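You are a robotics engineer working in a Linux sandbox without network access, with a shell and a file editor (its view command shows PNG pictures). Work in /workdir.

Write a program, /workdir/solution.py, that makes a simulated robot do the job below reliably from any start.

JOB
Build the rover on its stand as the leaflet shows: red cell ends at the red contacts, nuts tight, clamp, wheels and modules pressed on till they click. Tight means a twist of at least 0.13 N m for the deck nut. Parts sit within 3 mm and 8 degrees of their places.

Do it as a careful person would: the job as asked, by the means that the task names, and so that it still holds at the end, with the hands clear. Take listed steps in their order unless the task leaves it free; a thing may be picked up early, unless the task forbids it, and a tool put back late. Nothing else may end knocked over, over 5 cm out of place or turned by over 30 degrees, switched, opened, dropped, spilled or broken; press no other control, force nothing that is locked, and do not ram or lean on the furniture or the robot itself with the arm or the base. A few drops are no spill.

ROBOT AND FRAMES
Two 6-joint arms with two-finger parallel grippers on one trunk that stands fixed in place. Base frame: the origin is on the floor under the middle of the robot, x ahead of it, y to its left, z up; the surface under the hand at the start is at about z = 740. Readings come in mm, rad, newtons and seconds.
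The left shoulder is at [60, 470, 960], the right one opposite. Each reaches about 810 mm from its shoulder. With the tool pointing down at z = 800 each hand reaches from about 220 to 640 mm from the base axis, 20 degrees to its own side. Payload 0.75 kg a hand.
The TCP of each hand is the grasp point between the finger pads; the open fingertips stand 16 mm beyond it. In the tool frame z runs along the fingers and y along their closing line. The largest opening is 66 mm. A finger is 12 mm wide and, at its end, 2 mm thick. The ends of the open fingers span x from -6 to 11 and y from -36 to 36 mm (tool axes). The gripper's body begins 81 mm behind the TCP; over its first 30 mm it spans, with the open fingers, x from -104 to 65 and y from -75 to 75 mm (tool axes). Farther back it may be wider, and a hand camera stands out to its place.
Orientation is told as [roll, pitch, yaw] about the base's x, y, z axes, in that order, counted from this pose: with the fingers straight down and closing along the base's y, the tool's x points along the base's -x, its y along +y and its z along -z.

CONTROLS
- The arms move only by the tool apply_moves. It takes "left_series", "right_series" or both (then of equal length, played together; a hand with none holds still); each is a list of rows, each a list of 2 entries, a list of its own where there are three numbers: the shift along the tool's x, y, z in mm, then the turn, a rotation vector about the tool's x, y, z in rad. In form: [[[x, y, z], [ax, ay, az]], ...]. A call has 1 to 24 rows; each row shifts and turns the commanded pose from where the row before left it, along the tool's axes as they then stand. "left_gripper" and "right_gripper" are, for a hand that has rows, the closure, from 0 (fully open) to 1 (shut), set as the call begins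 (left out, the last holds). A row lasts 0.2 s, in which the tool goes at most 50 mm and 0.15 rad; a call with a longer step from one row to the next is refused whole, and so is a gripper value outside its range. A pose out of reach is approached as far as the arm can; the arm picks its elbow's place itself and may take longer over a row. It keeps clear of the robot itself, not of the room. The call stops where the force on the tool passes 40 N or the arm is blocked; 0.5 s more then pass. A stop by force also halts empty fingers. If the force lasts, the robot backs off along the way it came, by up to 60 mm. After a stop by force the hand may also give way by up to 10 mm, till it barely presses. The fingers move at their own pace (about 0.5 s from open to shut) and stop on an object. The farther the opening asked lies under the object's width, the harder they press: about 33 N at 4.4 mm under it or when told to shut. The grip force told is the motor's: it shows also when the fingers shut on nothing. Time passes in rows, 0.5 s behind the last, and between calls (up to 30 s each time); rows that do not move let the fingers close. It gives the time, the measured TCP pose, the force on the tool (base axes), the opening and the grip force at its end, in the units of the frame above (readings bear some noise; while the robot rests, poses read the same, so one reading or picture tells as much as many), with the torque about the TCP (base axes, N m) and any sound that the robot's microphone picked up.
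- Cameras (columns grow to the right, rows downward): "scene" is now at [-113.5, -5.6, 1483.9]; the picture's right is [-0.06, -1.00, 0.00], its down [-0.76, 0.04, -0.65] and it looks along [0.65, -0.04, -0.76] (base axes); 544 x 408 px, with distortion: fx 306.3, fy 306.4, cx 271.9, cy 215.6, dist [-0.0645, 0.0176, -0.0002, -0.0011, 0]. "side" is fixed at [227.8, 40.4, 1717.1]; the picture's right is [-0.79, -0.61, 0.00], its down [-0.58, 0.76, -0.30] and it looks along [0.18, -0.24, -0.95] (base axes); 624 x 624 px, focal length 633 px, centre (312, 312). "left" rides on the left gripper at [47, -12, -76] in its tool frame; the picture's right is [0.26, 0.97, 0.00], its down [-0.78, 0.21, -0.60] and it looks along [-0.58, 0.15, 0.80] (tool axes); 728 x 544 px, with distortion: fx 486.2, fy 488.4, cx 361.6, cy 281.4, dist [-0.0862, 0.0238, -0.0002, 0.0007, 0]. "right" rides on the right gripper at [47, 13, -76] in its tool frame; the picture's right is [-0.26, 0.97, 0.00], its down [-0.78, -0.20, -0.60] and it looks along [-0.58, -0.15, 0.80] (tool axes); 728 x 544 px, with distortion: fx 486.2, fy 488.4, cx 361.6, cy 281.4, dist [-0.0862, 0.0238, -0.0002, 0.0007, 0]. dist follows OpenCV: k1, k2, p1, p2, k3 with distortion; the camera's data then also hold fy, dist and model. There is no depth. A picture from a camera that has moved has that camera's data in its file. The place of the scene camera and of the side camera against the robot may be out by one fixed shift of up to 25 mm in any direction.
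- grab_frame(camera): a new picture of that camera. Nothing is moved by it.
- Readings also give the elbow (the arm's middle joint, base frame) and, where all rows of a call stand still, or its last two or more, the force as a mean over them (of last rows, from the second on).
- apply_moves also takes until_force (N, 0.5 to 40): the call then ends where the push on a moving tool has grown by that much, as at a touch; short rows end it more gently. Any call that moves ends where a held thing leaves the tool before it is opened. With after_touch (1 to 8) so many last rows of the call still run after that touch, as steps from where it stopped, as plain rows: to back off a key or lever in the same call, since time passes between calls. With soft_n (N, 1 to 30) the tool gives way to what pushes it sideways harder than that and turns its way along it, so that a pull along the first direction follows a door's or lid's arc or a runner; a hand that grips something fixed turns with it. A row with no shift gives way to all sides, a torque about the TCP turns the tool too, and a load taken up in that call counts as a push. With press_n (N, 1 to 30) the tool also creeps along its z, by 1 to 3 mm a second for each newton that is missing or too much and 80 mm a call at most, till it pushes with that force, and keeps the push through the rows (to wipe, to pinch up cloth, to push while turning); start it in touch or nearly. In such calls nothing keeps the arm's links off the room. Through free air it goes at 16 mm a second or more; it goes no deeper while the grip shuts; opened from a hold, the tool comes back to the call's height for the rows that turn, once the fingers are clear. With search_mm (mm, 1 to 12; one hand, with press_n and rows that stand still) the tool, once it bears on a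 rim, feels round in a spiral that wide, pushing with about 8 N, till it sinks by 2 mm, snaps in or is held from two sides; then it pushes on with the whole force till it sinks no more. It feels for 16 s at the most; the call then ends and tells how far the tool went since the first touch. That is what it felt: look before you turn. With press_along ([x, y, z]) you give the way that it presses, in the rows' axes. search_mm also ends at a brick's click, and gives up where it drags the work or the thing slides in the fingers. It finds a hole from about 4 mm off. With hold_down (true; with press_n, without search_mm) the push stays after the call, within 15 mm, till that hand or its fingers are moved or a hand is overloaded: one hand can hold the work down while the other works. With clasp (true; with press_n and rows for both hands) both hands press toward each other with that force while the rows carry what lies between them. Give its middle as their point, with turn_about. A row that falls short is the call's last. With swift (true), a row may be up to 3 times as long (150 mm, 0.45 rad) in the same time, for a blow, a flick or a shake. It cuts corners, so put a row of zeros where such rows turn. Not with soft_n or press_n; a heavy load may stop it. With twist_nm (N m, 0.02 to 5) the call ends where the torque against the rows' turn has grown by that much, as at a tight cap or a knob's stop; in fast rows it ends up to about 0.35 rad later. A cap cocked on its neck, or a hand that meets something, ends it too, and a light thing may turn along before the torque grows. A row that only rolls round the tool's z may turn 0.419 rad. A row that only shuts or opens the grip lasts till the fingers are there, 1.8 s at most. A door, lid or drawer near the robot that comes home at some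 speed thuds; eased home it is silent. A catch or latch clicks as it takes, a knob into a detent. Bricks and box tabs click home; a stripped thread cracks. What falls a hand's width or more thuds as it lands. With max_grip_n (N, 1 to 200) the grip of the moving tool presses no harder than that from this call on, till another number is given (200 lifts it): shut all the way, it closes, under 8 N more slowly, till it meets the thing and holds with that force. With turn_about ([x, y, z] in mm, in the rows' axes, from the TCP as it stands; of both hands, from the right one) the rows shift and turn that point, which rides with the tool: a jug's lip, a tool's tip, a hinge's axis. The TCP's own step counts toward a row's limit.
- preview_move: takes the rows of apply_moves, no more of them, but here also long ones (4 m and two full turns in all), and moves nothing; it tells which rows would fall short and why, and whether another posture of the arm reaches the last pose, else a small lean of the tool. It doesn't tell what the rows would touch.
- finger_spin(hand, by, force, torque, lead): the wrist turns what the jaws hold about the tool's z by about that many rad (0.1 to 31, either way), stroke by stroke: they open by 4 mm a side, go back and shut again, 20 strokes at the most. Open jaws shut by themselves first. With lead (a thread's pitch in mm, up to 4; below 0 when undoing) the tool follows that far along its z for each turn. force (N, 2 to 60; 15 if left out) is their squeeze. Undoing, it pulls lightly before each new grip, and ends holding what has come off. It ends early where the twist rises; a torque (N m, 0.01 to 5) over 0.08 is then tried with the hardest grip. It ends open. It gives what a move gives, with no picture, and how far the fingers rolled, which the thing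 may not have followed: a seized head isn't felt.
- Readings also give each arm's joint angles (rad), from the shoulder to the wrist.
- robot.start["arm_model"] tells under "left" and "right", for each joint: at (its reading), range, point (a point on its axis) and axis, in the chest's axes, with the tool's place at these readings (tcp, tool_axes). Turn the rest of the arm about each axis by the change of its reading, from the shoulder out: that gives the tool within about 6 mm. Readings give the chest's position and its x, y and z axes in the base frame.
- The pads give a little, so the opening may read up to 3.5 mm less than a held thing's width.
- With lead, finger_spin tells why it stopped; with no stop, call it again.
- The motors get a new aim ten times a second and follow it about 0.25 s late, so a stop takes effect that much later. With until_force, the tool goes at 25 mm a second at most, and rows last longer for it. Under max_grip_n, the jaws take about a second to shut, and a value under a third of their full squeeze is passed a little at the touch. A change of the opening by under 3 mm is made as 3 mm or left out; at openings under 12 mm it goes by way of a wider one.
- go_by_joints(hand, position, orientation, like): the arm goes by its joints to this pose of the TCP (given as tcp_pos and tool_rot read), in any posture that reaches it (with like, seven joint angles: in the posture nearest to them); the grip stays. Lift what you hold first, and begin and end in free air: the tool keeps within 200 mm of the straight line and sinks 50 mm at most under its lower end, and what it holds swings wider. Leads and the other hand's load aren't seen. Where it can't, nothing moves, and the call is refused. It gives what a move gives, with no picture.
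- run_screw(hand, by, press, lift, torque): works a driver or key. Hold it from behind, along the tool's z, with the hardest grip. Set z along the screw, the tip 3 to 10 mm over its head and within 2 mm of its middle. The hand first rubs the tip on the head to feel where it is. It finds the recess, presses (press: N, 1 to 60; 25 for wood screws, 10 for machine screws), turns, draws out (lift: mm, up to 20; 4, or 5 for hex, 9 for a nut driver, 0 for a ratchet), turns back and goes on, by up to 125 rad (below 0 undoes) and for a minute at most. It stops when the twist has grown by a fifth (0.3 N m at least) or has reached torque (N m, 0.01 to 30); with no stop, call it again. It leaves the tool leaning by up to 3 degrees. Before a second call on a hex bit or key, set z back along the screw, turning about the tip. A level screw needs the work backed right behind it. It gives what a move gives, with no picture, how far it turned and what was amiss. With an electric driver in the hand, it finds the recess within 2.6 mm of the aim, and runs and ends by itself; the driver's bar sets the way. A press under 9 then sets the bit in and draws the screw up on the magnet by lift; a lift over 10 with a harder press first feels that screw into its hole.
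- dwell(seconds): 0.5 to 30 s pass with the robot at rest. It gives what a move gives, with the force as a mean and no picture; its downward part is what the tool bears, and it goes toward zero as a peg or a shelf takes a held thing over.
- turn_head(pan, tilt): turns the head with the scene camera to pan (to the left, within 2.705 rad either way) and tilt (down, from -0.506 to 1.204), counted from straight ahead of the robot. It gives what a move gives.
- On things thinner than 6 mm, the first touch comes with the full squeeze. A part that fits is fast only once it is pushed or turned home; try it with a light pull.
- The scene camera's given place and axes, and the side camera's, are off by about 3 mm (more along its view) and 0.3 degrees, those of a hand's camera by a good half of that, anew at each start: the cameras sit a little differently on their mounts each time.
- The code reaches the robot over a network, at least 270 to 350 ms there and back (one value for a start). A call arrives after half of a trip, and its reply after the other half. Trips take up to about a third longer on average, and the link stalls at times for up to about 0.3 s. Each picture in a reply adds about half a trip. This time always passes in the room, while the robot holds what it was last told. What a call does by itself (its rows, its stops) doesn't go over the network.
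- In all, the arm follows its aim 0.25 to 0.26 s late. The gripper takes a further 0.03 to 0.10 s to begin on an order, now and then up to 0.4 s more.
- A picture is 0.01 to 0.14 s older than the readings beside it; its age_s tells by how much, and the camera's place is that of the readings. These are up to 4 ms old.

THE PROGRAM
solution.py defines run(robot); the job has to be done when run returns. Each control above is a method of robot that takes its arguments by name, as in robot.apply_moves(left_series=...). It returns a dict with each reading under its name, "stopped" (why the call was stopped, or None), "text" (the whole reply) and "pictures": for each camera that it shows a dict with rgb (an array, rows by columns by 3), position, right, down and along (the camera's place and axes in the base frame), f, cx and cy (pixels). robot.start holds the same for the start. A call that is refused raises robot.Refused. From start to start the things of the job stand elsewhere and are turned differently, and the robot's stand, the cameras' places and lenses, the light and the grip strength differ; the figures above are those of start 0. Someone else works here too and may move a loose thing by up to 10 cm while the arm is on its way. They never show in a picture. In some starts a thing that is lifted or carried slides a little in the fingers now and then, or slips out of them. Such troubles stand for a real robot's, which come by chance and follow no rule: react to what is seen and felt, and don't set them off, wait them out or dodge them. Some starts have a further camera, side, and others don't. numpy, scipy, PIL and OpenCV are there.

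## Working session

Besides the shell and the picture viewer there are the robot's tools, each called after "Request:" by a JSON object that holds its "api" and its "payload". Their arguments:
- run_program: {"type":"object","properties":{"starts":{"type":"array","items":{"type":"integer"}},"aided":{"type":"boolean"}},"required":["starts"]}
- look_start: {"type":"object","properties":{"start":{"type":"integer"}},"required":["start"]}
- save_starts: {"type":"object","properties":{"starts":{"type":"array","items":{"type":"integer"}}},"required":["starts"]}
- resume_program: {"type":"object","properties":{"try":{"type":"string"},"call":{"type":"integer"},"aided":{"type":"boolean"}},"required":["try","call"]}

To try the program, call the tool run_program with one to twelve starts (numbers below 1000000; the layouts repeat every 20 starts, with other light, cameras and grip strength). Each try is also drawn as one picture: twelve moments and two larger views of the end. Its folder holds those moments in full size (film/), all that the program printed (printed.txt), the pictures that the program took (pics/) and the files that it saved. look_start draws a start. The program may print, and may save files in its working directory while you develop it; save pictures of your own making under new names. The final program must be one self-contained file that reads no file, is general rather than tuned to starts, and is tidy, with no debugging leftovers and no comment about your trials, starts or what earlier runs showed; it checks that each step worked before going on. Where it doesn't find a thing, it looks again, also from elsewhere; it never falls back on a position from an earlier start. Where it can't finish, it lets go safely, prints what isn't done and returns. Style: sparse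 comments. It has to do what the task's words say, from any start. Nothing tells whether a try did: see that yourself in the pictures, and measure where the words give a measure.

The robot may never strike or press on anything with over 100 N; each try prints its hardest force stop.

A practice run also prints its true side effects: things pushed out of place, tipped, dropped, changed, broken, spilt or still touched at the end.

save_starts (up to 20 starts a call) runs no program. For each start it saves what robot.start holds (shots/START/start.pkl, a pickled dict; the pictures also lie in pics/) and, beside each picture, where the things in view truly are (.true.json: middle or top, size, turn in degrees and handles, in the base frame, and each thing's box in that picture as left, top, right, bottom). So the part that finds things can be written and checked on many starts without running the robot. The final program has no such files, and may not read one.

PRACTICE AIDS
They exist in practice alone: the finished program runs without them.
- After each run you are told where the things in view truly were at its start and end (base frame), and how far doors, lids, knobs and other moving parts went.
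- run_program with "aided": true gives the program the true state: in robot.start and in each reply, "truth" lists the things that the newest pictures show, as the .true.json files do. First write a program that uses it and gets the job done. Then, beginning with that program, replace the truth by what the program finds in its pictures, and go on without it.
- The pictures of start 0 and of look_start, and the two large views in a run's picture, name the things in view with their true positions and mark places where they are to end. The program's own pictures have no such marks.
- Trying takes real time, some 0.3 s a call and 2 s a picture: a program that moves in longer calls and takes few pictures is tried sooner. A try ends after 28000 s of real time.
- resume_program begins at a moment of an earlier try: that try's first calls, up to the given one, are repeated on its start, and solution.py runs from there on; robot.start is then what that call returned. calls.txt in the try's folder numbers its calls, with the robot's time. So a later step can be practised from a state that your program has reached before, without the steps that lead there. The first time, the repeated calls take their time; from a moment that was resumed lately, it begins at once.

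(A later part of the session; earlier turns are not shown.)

View /workdir/tmp/side0.png

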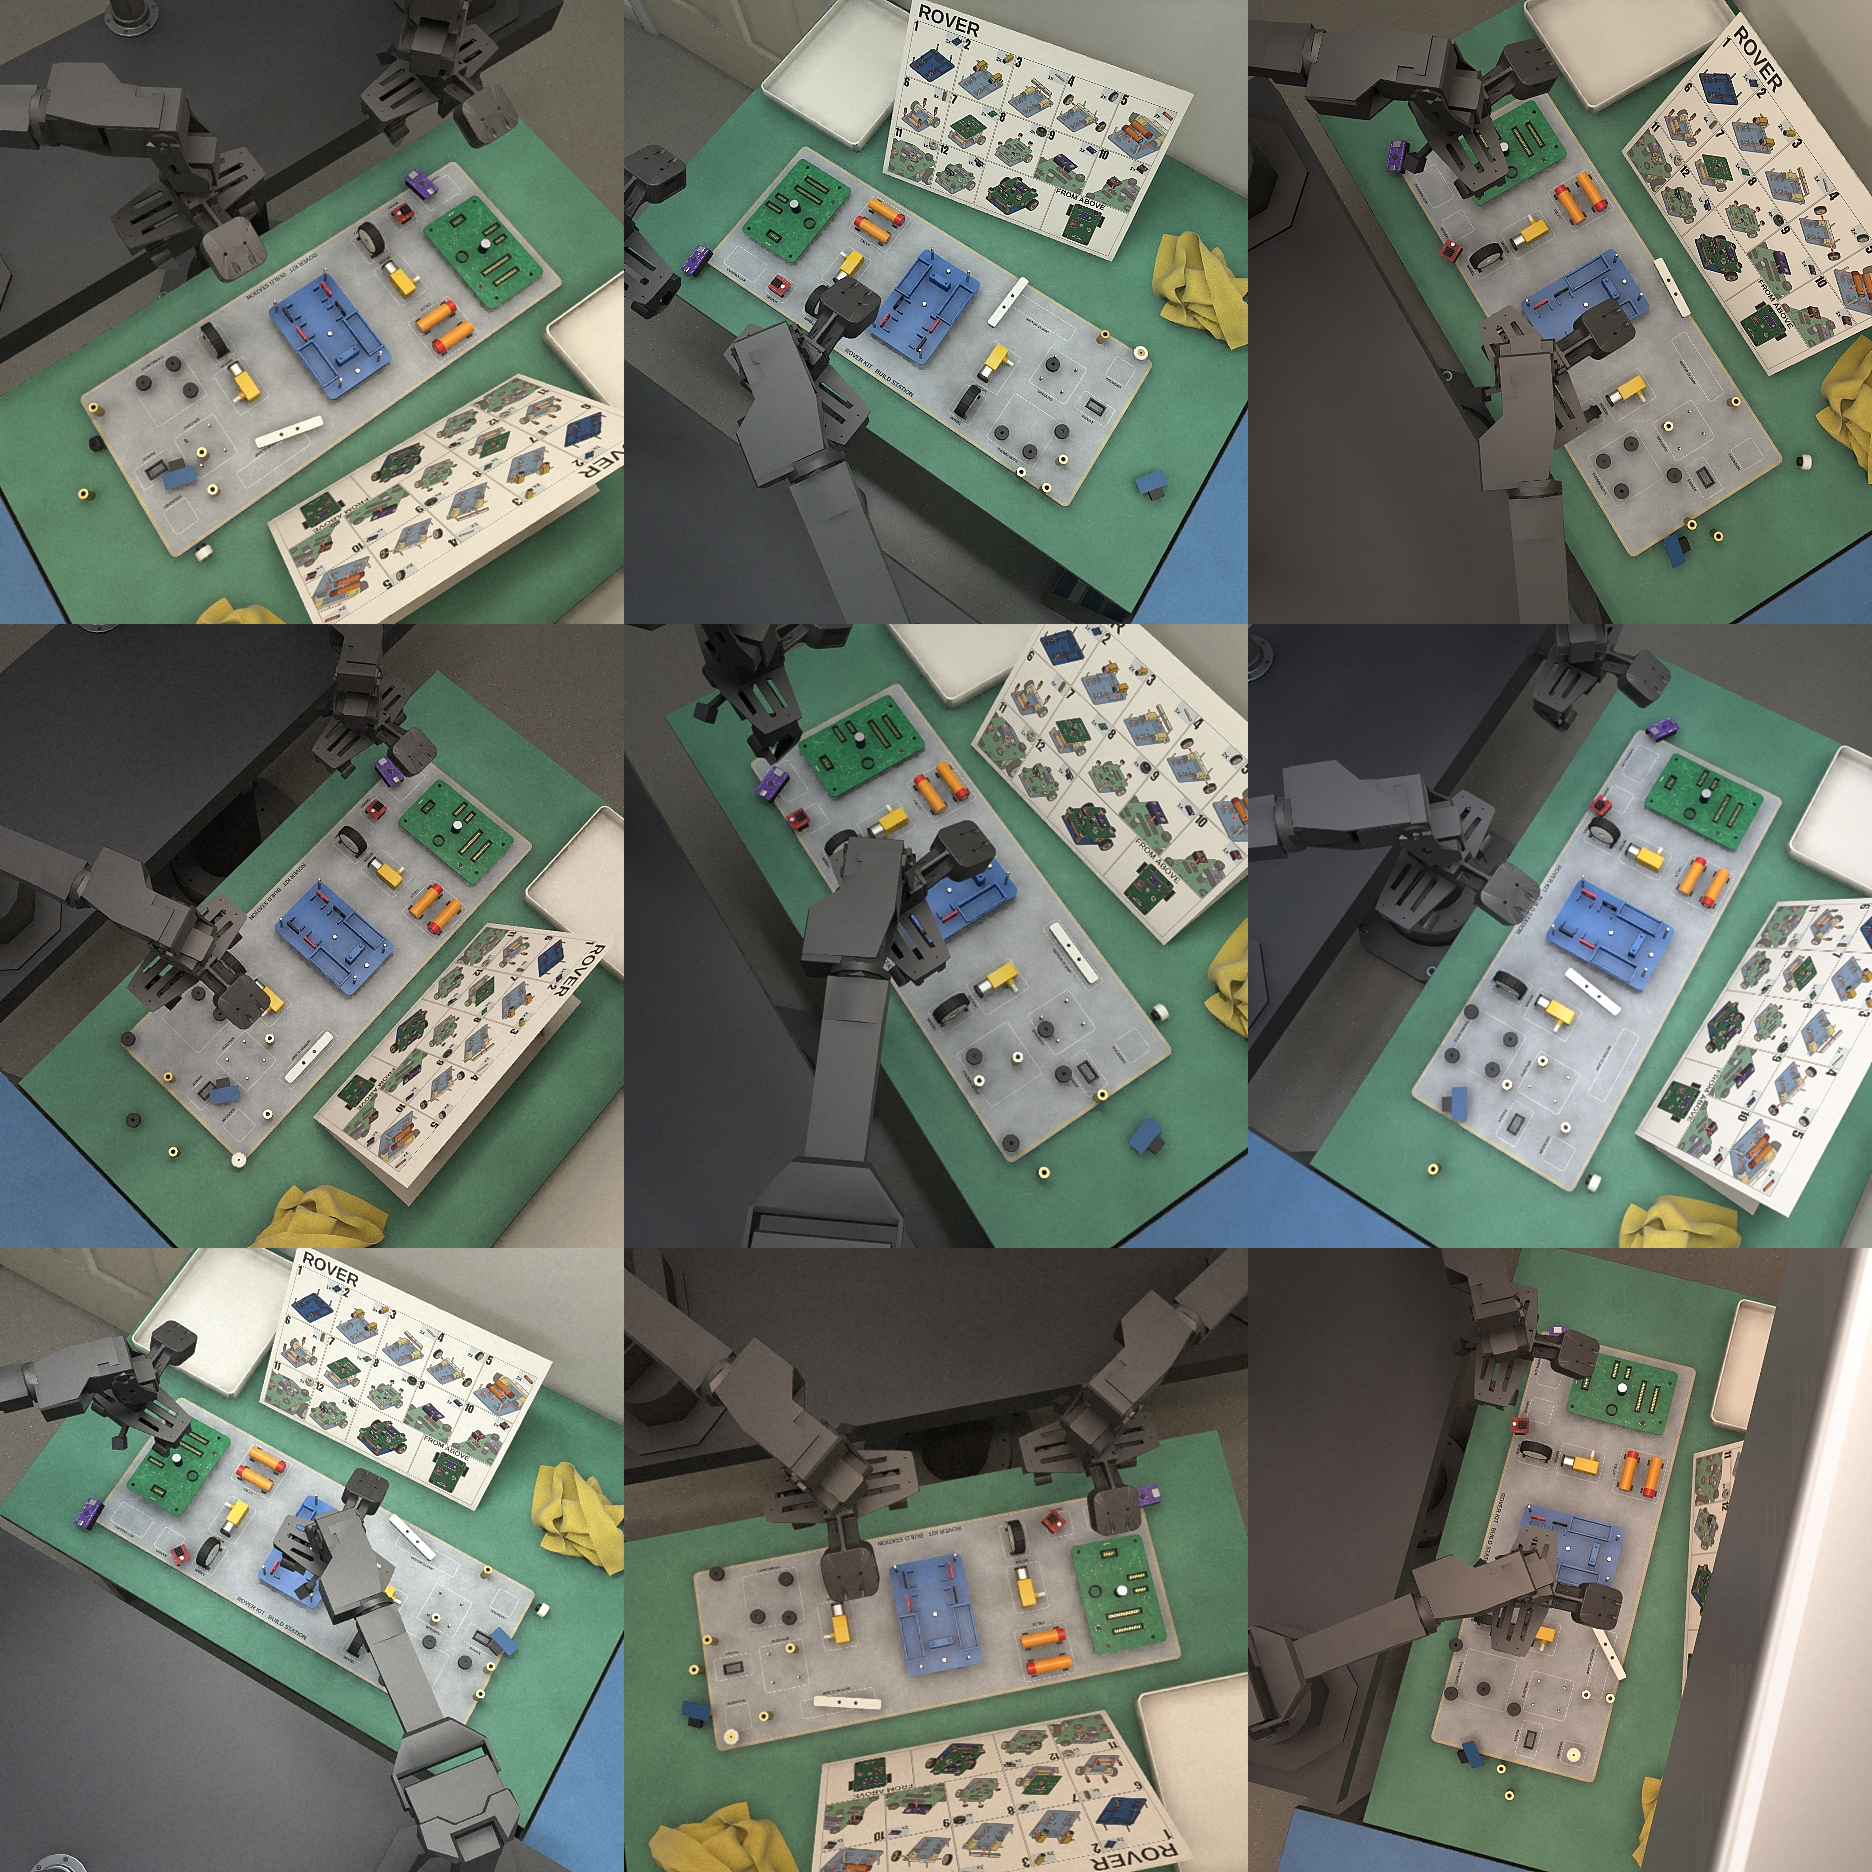

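View /workdir/tmp/side1.png

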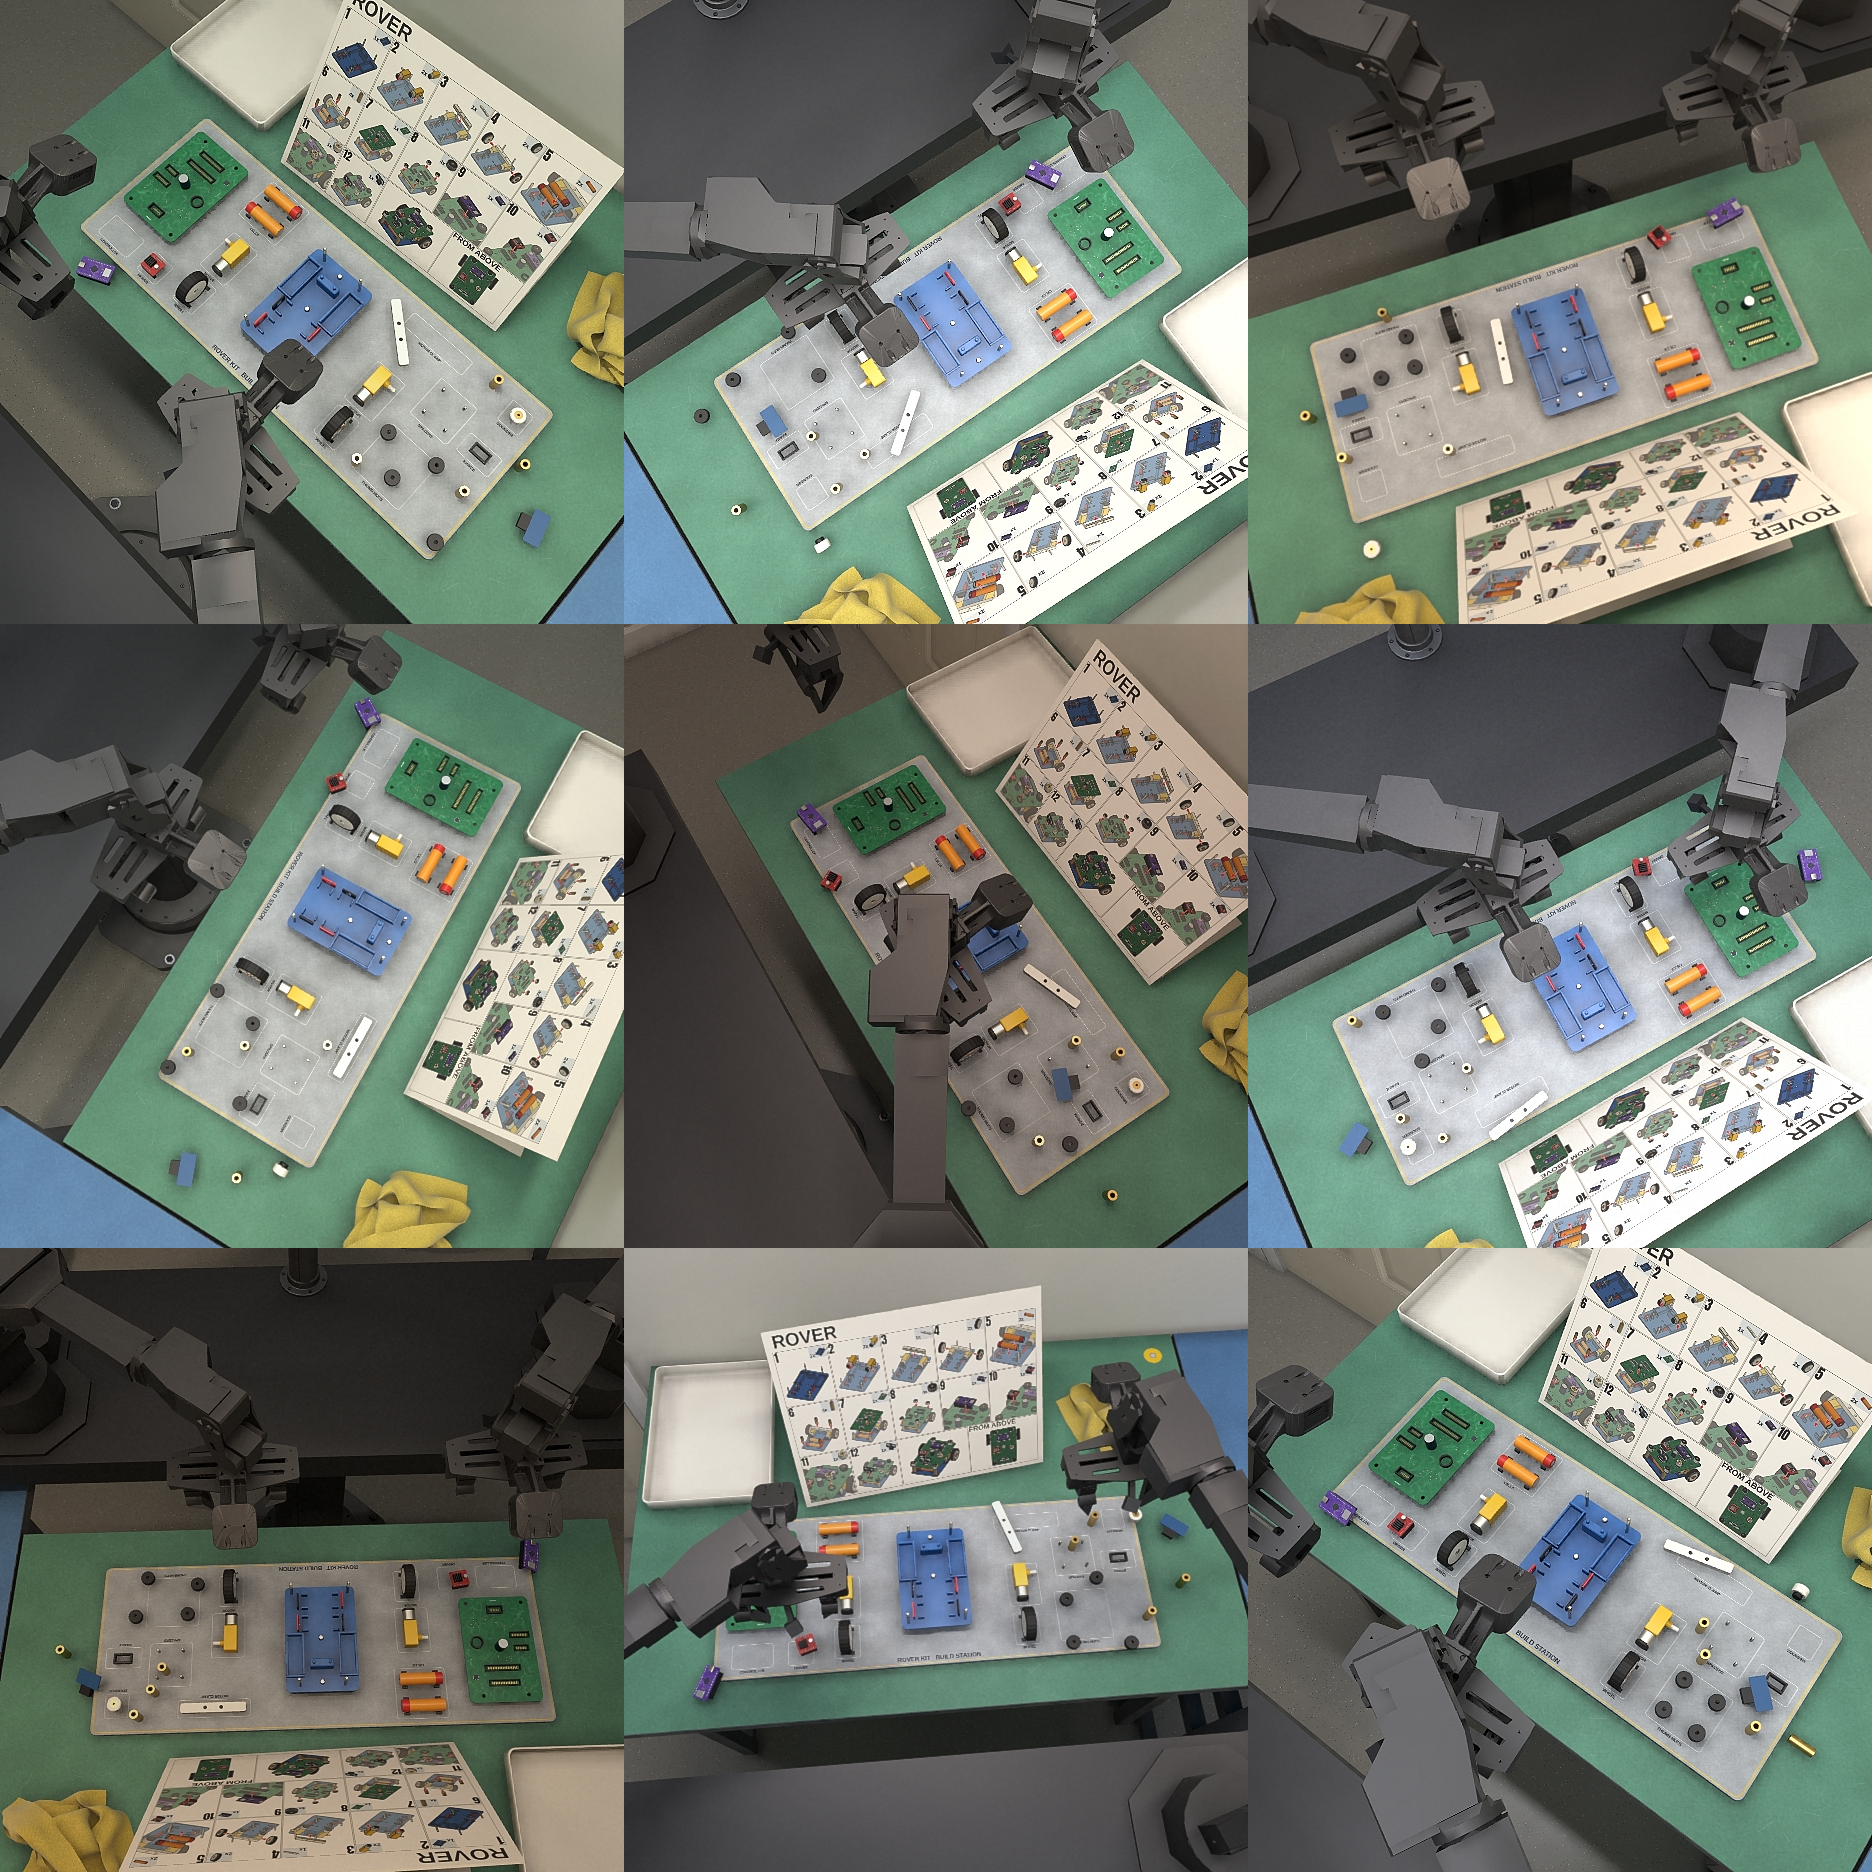

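```bash
cd /workdir; cat > solution.py <<'EOF'
import time, pickle
import numpy as np
from scipy.spatial.transform import Rotation as Rot
R0 = np.diag([-1., 1., -1.])
def rpy(r, p, y): return Rot.from_euler('xyz', [r, p, y]).as_matrix() @ R0
LOG = []
class Arm:
    def __init__(s, robot, h):
        s.robot, s.h = robot, h
        s.p = np.array(robot.start[h + '_tcp_pos']); s.R = rpy(*robot.start[h + '_tool_rot'])
    def go(s, p, R, grip=None, step=35., rstep=.12, **kw):
        p = np.array(p, float)
        rv = Rot.from_matrix(s.R.T @ R).as_rotvec()
        n = int(max(1, np.ceil(np.linalg.norm(p - s.p) / step), np.ceil(np.linalg.norm(rv) / rstep)))
        rows = []; Rc = s.R
        for i in range(n):
            rows.append([list(Rc.T @ (p - s.p) / n), list(rv / n)])
            Rc = Rc @ Rot.from_rotvec(rv / n).as_matrix()
        for i in range(0, n, 24):
            a = {s.h + '_series': rows[i:i + 24]}
            if grip is not None: a[s.h + '_gripper'] = grip
            t = time.time()
            r = s.robot.apply_moves(**a, **kw)
            print(s.h, 'cmd', p.round(1), Rot.from_matrix(R @ R0).as_euler('xyz').round(3), 'got', r[s.h + '_tcp_pos'], r[s.h + '_tool_rot'], r[s.h + '_force'], r['stopped'], list(r['pictures']), 't', r['t'], 'real', round(time.time() - t, 1))
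        s.p, s.R = p, R
        return r
    def pic(s):
        t = time.time()
        r = s.robot.grab_frame(camera=s.h)
        print('pic', list(r), round(time.time() - t, 1))
        return r
def run(robot):
    L, R = Arm(robot, 'left'), Arm(robot, 'right')
    print([a for a in dir(robot) if not a.startswith('_')])
    if 'truth' in robot.start: print(robot.start['truth'])
    r = L.go([330, 300, 1000], rpy(0, 0, 0)); print(r['text'])
    r = R.go([450, -140, 950], rpy(0, 0, 0)); 
    r = R.pic(); print(r['text'])
    for p, a in [([560, -170, 960], (0, -.5, 0)), ([580, -60, 960], (0, -.5, 0)), ([600, -170, 880], (0, -.5, 0)), ([600, -60, 880], (0, -.5, 0)),
                 ([450, -140, 900], (0, .4, 0)), ([450, -140, 850], (0, .4, 0)), ([420, -140, 840], (0, 0, 0)), ([470, -140, 840], (0, 0, 1.57)), ([470, -140, 840], (0, 0, -1.57)),
                 ([470, -400, 880], (0, 0.4, 0))]:
        R.go(p, rpy(*a)); R.pic()
    for p, a in [([470, 135, 880], (0, .4, 0)), ([350, 135, 850], (0, .4, 0)), ([450, 10, 850], (0, .4, 0))]:
        L.go(p, rpy(*a)); L.pic()
EOF
```

```text
(no output)
```

Request:
{"api": "run_program", "payload": {"starts": [0], "aided": true}}

```text
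start 0: the program ran to its end; ended at 45 s after 30 calls; force stops 0; side effects: none; picture: runs/002_start0/film.png
truly, at the start (base frame, mm): gear motor middle [446.0, 9.0, 759.0], turned 167.0 degrees; rover cell middle [526.0, 10.0, 757.0], turned 9.0 degrees; gear motor middle [446.0, -289.0, 759.0], turned 13.0 degrees; rover cell middle [566.0, 10.0, 757.0], turned -171.0 degrees; deck spacer middle [555.0, -401.0, 765.0], turned 28.0 degrees; deck spacer middle [407.0, -462.0, 765.0], turned -79.0 degrees; deck spacer middle [306.0, -341.0, 746.0], turned -88.0 degrees; deck spacer middle [378.0, -413.0, 765.0], turned 166.0 degrees; rover deck middle [483.0, 135.0, 772.0], turned -90.0 degrees; rover wheel middle [372.0, 2.0, 774.0], turned 77.0 degrees; rover wheel middle [372.0, -282.0, 774.0], turned 104.0 degrees; motor clamp middle [570.0, -232.0, 753.0], turned 98.0 degrees; deck nut middle [412.0, -350.0, 754.0], turned -90.0 degrees; deck nut middle [412.0, -400.0, 754.0], turned -90.0 degrees; deck nut middle [364.0, -350.0, 754.0], turned -90.0 degrees; deck nut middle [337.0, -467.0, 754.0], turned -151.0 degrees
truly, at the end (base frame, mm): gear motor middle [446.0, 9.0, 759.0], turned 167.0 degrees; rover cell middle [526.0, 10.0, 757.0], turned 9.0 degrees; gear motor middle [446.0, -289.0, 759.0], turned 13.0 degrees; rover cell middle [566.0, 10.0, 757.0], turned -171.0 degrees; deck spacer middle [555.0, -401.0, 765.0], turned 28.0 degrees; deck spacer middle [407.0, -462.0, 765.0], turned -79.0 degrees; deck spacer middle [306.0, -341.0, 746.0], turned -88.0 degrees; deck spacer middle [378.0, -413.0, 765.0], turned 166.0 degrees; rover deck middle [483.0, 135.0, 772.0], turned -90.0 degrees; rover wheel middle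 [372.0, 2.0, 774.0], turned 77.0 degrees; rover wheel middle [372.0, -282.0, 774.0], turned 104.0 degrees; motor clamp middle [570.0, -232.0, 753.0], turned 98.0 degrees; deck nut middle [412.0, -350.0, 754.0], turned -90.0 degrees; deck nut middle [412.0, -400.0, 754.0], turned -90.0 degrees; deck nut middle [364.0, -350.0, 754.0], turned -90.0 degrees; deck nut middle [337.0, -467.0, 754.0], turned -151.0 degrees
ped', 'text', 'taken', 'truth', 'pictures'] 0.8
right cmd [580. -60. 960.] [ 0.  -0.5  0. ] got [578.7, -73.2, 964.6] [-0.002, -0.513, 0.002] [-2.3, -1.3, 1.5] None [] t 9.3 real 0.5
pic ['stopped', 'text', 'taken', 'truth', 'pictures'] 0.7
right cmd [ 600. -170.  880.] [ 0.  -0.5  0. ] got [596.7, -186.0, 866.4] [-0.021, -0.48, 0.003] [5.7, 4.4, -0.4] None [] t 11.6 real 0.5
pic ['stopped', 'text', 'taken', 'truth', 'pictures'] 0.7
right cmd [600. -60. 880.] [ 0.  -0.5  0. ] got [596.5, -73.4, 878.4] [-0.014, -0.503, 0.011] [-5.9, -5.2, 0.2] None [] t 13.8 real 0.5
pic ['stopped', 'text', 'taken', 'truth', 'pictures'] 0.8
right cmd [ 450. -140.  900.] [0.  0.4 0. ] got [449.4, -153.9, 887.6] [-0.019, 0.403, -0.01] [7.0, 5.0, -1.0] None [] t 16.8 real 0.7
pic ['stopped', 'text', 'taken', 'truth', 'pictures'] 0.7
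right cmd [ 450. -140.  850.] [0.  0.4 0. ] got [448.8, -153.1, 854.9] [-0.002, 0.389, -0.004] [1.3, 1.2, 1.1] None [] t 18.5 real 0.3
pic ['stopped', 'text', 'taken', 'truth', 'pictures'] 0.6
right cmd [ 420. -140.  840.] [0. 0. 0.] got [417.3, -155.7, 831.2] [-0.016, 0.019, 0.003] [3.9, 3.5, -1.8] None [] t 20.6 real 0.6
pic ['stopped', 'text', 'taken', 'truth', 'pictures'] 0.7
right cmd [ 470. -140.  840.] [0.   0.   1.57] got [465.9, -155.0, 839.7] [0.0, 0.01, 1.567] [-4.1, -2.9, 0.0] None [] t 24.7 real 0.9
pic ['stopped', 'text', 'taken', 'truth', 'pictures'] 1.0
right cmd [ 470. -140.  840.] [ 0.    0.   -1.57] got [467.3, -154.5, 839.7] [0.0, -0.005, -1.204] [-0.9, -1.0, 0.5] None [] t 30.9 real 1.4
right cmd [ 470. -140.  840.] [ 0.    0.   -1.57] got [468.0, -155.3, 839.5] [0.003, -0.007, -1.569] [-0.3, -0.7, 0.2] None [] t 32.3 real 0.6
pic ['stopped', 'text', 'taken', 'truth', 'pictures'] 0.7
right cmd [ 470. -400.  880.] [0.  0.4 0. ] got [467.0, -412.1, 880.0] [0.004, 0.4, -0.004] [-4.3, -0.3, -0.2] None [] t 36.5 real 0.9
pic ['stopped', 'text', 'taken', 'truth', 'pictures'] 0.9
left cmd [470. 135. 880.] [0.  0.4 0. ] got [471.2, 134.5, 882.7] [-0.009, 0.4, -0.003] [-5.7, 5.4, 0.2] None [] t 39.7 real 0.7
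pic ['stopped', 'text', 'taken', 'truth', 'pictures'] 0.8
left cmd [350. 135. 850.] [0.  0.4 0. ] got [349.5, 134.7, 843.3] [0.007, 0.412, -0.005] [4.0, -3.8, -1.0] None [] t 41.8 real 0.5
pic ['stopped', 'text', 'taken', 'truth', 'pictures'] 0.8
left cmd [450.  10. 850.] [0.  0.4 0. ] got [417.0, 53.9, 851.4] [-0.005, 0.396, -0.003] [-1.2, 0.9, -0.2] None [] t 44.0 real 0.5
pic ['stopped', 'text', 'taken', 'truth', 'pictures'] 0.7
```

```bash
cd /workdir; ls runs/002_start0 runs/002_start0/pics; head -c 9000 runs/002_start0/printed.txt | cut -c1-600; cat runs/002_start0/calls.txt | head
```

```text
runs/002_start0:
calls.txt
film
film.png
pics
printed.txt
solution.py

runs/002_start0/pics:
000_left.json
000_left.png
000_right.json
000_right.png
000_scene.json
000_scene.png
000_side.json
000_side.png
003_right.json
003_right.png
006_right.json
006_right.png
008_right.json
008_right.png
010_right.json
010_right.png
013_right.json
013_right.png
015_right.json
015_right.png
017_right.json
017_right.png
020_right.json
020_right.png
023_right.json
023_right.png
027_right.json
027_right.png
030_right.json
030_right.png
032_left.json
032_left.png
035_left.json
035_left.png
037_left.json
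037_left.png
['Refused', 'start']
[{'name': 'gear motor', 'centre': [446.0, 9.0, 759.0], 'size': [22.0, 60.0, 38.0], 'yaw': 167.0, 'tilt': 90, 'foot_top_z': [748.0, 770.0]}, {'name': 'rover cell', 'centre': [526.0, 10.0, 757.0], 'size': [18.0, 18.0, 65.0], 'yaw': 9.0, 'tilt': 90, 'foot_top_z': [748.0, 766.0]}, {'name': 'gear motor', 'centre': [446.0, -289.0, 759.0], 'size': [22.0, 60.0, 38.0], 'yaw': 13.0, 'tilt': 90, 'foot_top_z': [748.0, 770.0]}, {'name': 'rover cell', 'centre': [566.0, 10.0, 757.0], 'size': [18.0, 18.0, 65.0], 'yaw': -171.0, 'tilt': 90, 'foot_top_z': [748.0, 766.0]}, {'name': 'deck spacer', 'centre': [555.0
left cmd [ 330.  300. 1000.] [0. 0. 0.] got [330.2, 299.1, 998.7] [-0.004, 0.005, 0.003] [3.2, -2.1, 0.6] None [] t 2.4 real 0.6
t: 2.4
left_tcp_pos: [330.2, 299.1, 998.7]
left_tool_rot: [-0.004, 0.005, 0.003]
left_force: [3.2, -2.1, 0.6]
left_moment: [0.09, 0.08, 0.01]
left_gripper_width: 66.0
left_grasp_force: 0.1
left_joint angles: [0.56, -0.105, 0.0, 1.897, 0.007, 1.353, 0.56]
left_elbow: [84.0, 455.0, 1265.0]
right_tcp_pos: [442.3, -371.7, 1013.5]
right_tool_rot: [-0.005, 0.014, 0.002]
right_force: [1.0, 0.1, 0.3]
right_moment: [-0.06, -0.06, 0.0]
right_gripper_width: 66.0
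right_grasp_force: 0.0
right_joint angles: [0.253, 0.138, 0.0, 1.553, -0.002, 1.468, 0.25]
right_elbow: [157.1, -444.9, 1249.0]
left joints allow a turn about the tool's z of: [3.491, -2.443]
chest position: [0.2, 0.2, 960.0]
chest axes: [[1.0, 0.0, 0.0], [0.0, 1.0, 0.0], [0.0, 0.0, 1.0]]
head pan, tilt: [-0.059, 0.864]
right cmd [ 450. -140.  950.] [0. 0. 0.] got [448.7, -141.0, 950.2] [-0.007, 0.002, 0.004] [-4.7, -3.4, -1.4] None [] t 4.6 real 0.6
pic ['stopped', 'text', 'taken', 'truth', 'pictures'] 0.7
taken
right cmd [ 560. -170.  960.] [ 0.  -0.5  0. ] got [559.9, -168.9, 951.5] [-0.019, -0.487, 0.011] [4.9, 2.5, 0.3] None [] t 7.0 real 0.5
pic ['stopped', 'text', 'taken', 'truth', 'pictures'] 0.8
right cmd [580. -60. 960.] [ 0.  -0.5  0. ] got [578.7, -73.2, 964.6] [-0.002, -0.513, 0.002] [-2.3, -1.3, 1.5] None [] t 9.3 real 0.5
pic ['stopped', 'text', 'taken', 'truth', 'pictures'] 0.7
right cmd [ 600. -170.  880.] [ 0.  -0.5  0. ] got [596.7, -186.0, 866.4] [-0.021, -0.48, 0.003] [5.7, 4.4, -0.4] None [] t 11.6 real 0.5
pic ['stopped', 'text', 'taken', 'truth', 'pictures'] 0.7
right cmd [600. -60. 880.] [ 0.  -0.5  0. ] got [596.5, -73.4, 878.4] [-0.014, -0.503, 0.011] [-5.9, -5.2, 0.2] None [] t 13.8 real 0.5
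pic ['stopped', 'text', 'taken', 'truth', 'pictures'] 0.8
right cmd [ 450. -140.  900.] [0.  0.4 0. ] got [449.4, -153.9, 887.6] [-0.019, 0.403, -0.01] [7.0, 5.0, -1.0] None [] t 16.8 real 0.7
pic ['stopped', 'text', 'taken', 'truth', 'pictures'] 0.7
right cmd [ 450. -140.  850.] [0.  0.4 0. ] got [448.8, -153.1, 854.9] [-0.002, 0.389, -0.004] [1.3, 1.2, 1.1] None [] t 18.5 real 0.3
pic ['stopped', 'text', 'taken', 'truth', 'pictures'] 0.6
right cmd [ 420. -140.  840.] [0. 0. 0.] got [417.3, -155.7, 831.2] [-0.016, 0.019, 0.003] [3.9, 3.5, -1.8] None [] t 20.6 real 0.6
pic ['stopped', 'text', 'taken', 'truth', 'pictures'] 0.7
right cmd [ 470. -140.  840.] [0.   0.   1.57] got [465.9, -155.0, 839.7] [0.0, 0.01, 1.567] [-4.1, -2.9, 0.0] None [] t 24.7 real 0.9
pic ['stopped', 'text', 'taken', 'truth', 'pictures'] 1.0
right cmd [ 470. -140.  840.] [ 0.    0.   -1.57] got [467.3, -154.5, 839.7] [0.0, -0.005, -1.204] [-0.9, -1.0, 0.5] None [] t 30.9 real 1.4
right cmd [ 470. -140.  840.] [ 0.    0.   -1.57] got [468.0, -155.3, 839.5] [0.003, -0.007, -1.569] [-0.3, -0.7, 0.2] None [] t 32.3 real 0.6
pic ['stopped', 'text', 'taken', 'truth', 'pictures'] 0.7
right cmd [ 470. -400.  880.] [0.  0.4 0. ] got [467.0, -412.1, 880.0] [0.004, 0.4, -0.004] [-4.3, -0.3, -0.2] None [] t 36.5 real 0.9
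pic ['stopped', 'text', 'taken', 'truth', 'pictures'] 0.9
left cmd [470. 135. 880.] [0.  0.4 0. ] got [471.2, 134.5, 882.7] [-0.009, 0.4, -0.003] [-5.7, 5.4, 0.2] None [] t 39.7 real 0.7
pic ['stopped', 'text', 'taken', 'truth', 'pictures'] 0.8
left cmd [350. 135. 850.] [0.  0.4 0. ] got [349.5, 134.7, 843.3] [0.007, 0.412, -0.005] [4.0, -3.8, -1.0] None [] t 41.8 real 0.5
pic ['stopped', 'text', 'taken', 'truth', 'pictures'] 0.8
left cmd [450.  10. 850.] [0.  0.4 0. ] got [417.0, 53.9, 851.4] [-0.005, 0.396, -0.003] [-1.2, 0.9, -0.2] None [] t 44.0 real 0.5
pic ['stopped', 'text', 'taken', 'truth', 'pictures'] 0.7
1 2.4 s apply_moves
2 4.6 s apply_moves
3 5.0 s grab_frame
4 7.0 s apply_moves
5 7.3 s grab_frame
6 9.3 s apply_moves
7 9.6 s grab_frame
8 11.6 s apply_moves
9 11.9 s grab_frame
10 13.8 s apply_moves
```

```bash
cd /workdir; cat > mont.py <<'EOF'
import sys, cv2, numpy as np
def mont(files, out, cols=2, scale=1.0, rot=False, label=True):
    ims=[]
    for f in files:
        im=cv2.imread(f) if isinstance(f,str) else f
        if rot: im=cv2.rotate(im,cv2.ROTATE_180)
        if scale!=1: im=cv2.resize(im,None,fx=scale,fy=scale,interpolation=cv2.INTER_AREA if scale<1 else cv2.INTER_CUBIC)
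        im=np.ascontiguousarray(im)
        if label and isinstance(f,str): cv2.putText(im,f.split('/')[-1][:-4],(4,14),0,.5,(0,255,255),1)
        ims.append(im)
    h=max(i.shape[0] for i in ims); w=max(i.shape[1] for i in ims)
    rows=(len(ims)+cols-1)//cols
    M=np.zeros((rows*h,cols*w,3),np.uint8)
    for k,im in enumerate(ims): M[(k//cols)*h:(k//cols)*h+im.shape[0],(k%cols)*w:(k%cols)*w+im.shape[1]]=im
    cv2.imwrite(out,M)
if __name__=='__main__':
    import argparse
    a=argparse.ArgumentParser(); a.add_argument('files',nargs='+'); a.add_argument('-o',default='tmp/m.png'); a.add_argument('-c',type=int,default=2); a.add_argument('-s',type=float,default=1); a.add_argument('-r',action='store_true')
    a=a.parse_args(); mont(a.files,a.o,a.c,a.s,a.r)
EOF
P=runs/002_start0/pics; python3 mont.py $P/006_right.png $P/008_right.png $P/010_right.png $P/013_right.png -r -s 1.3 -o tmp/m.png;  python3 mont.py $P/003_right.png $P/015_right.png $P/017_right.png $P/020_right.png $P/023_right.png $P/027_right.png -o tmp/m2.png; python3 mont.py $P/030_right.png $P/03[257]_left.png -o tmp/m3.png
```

```text
(no output)
```

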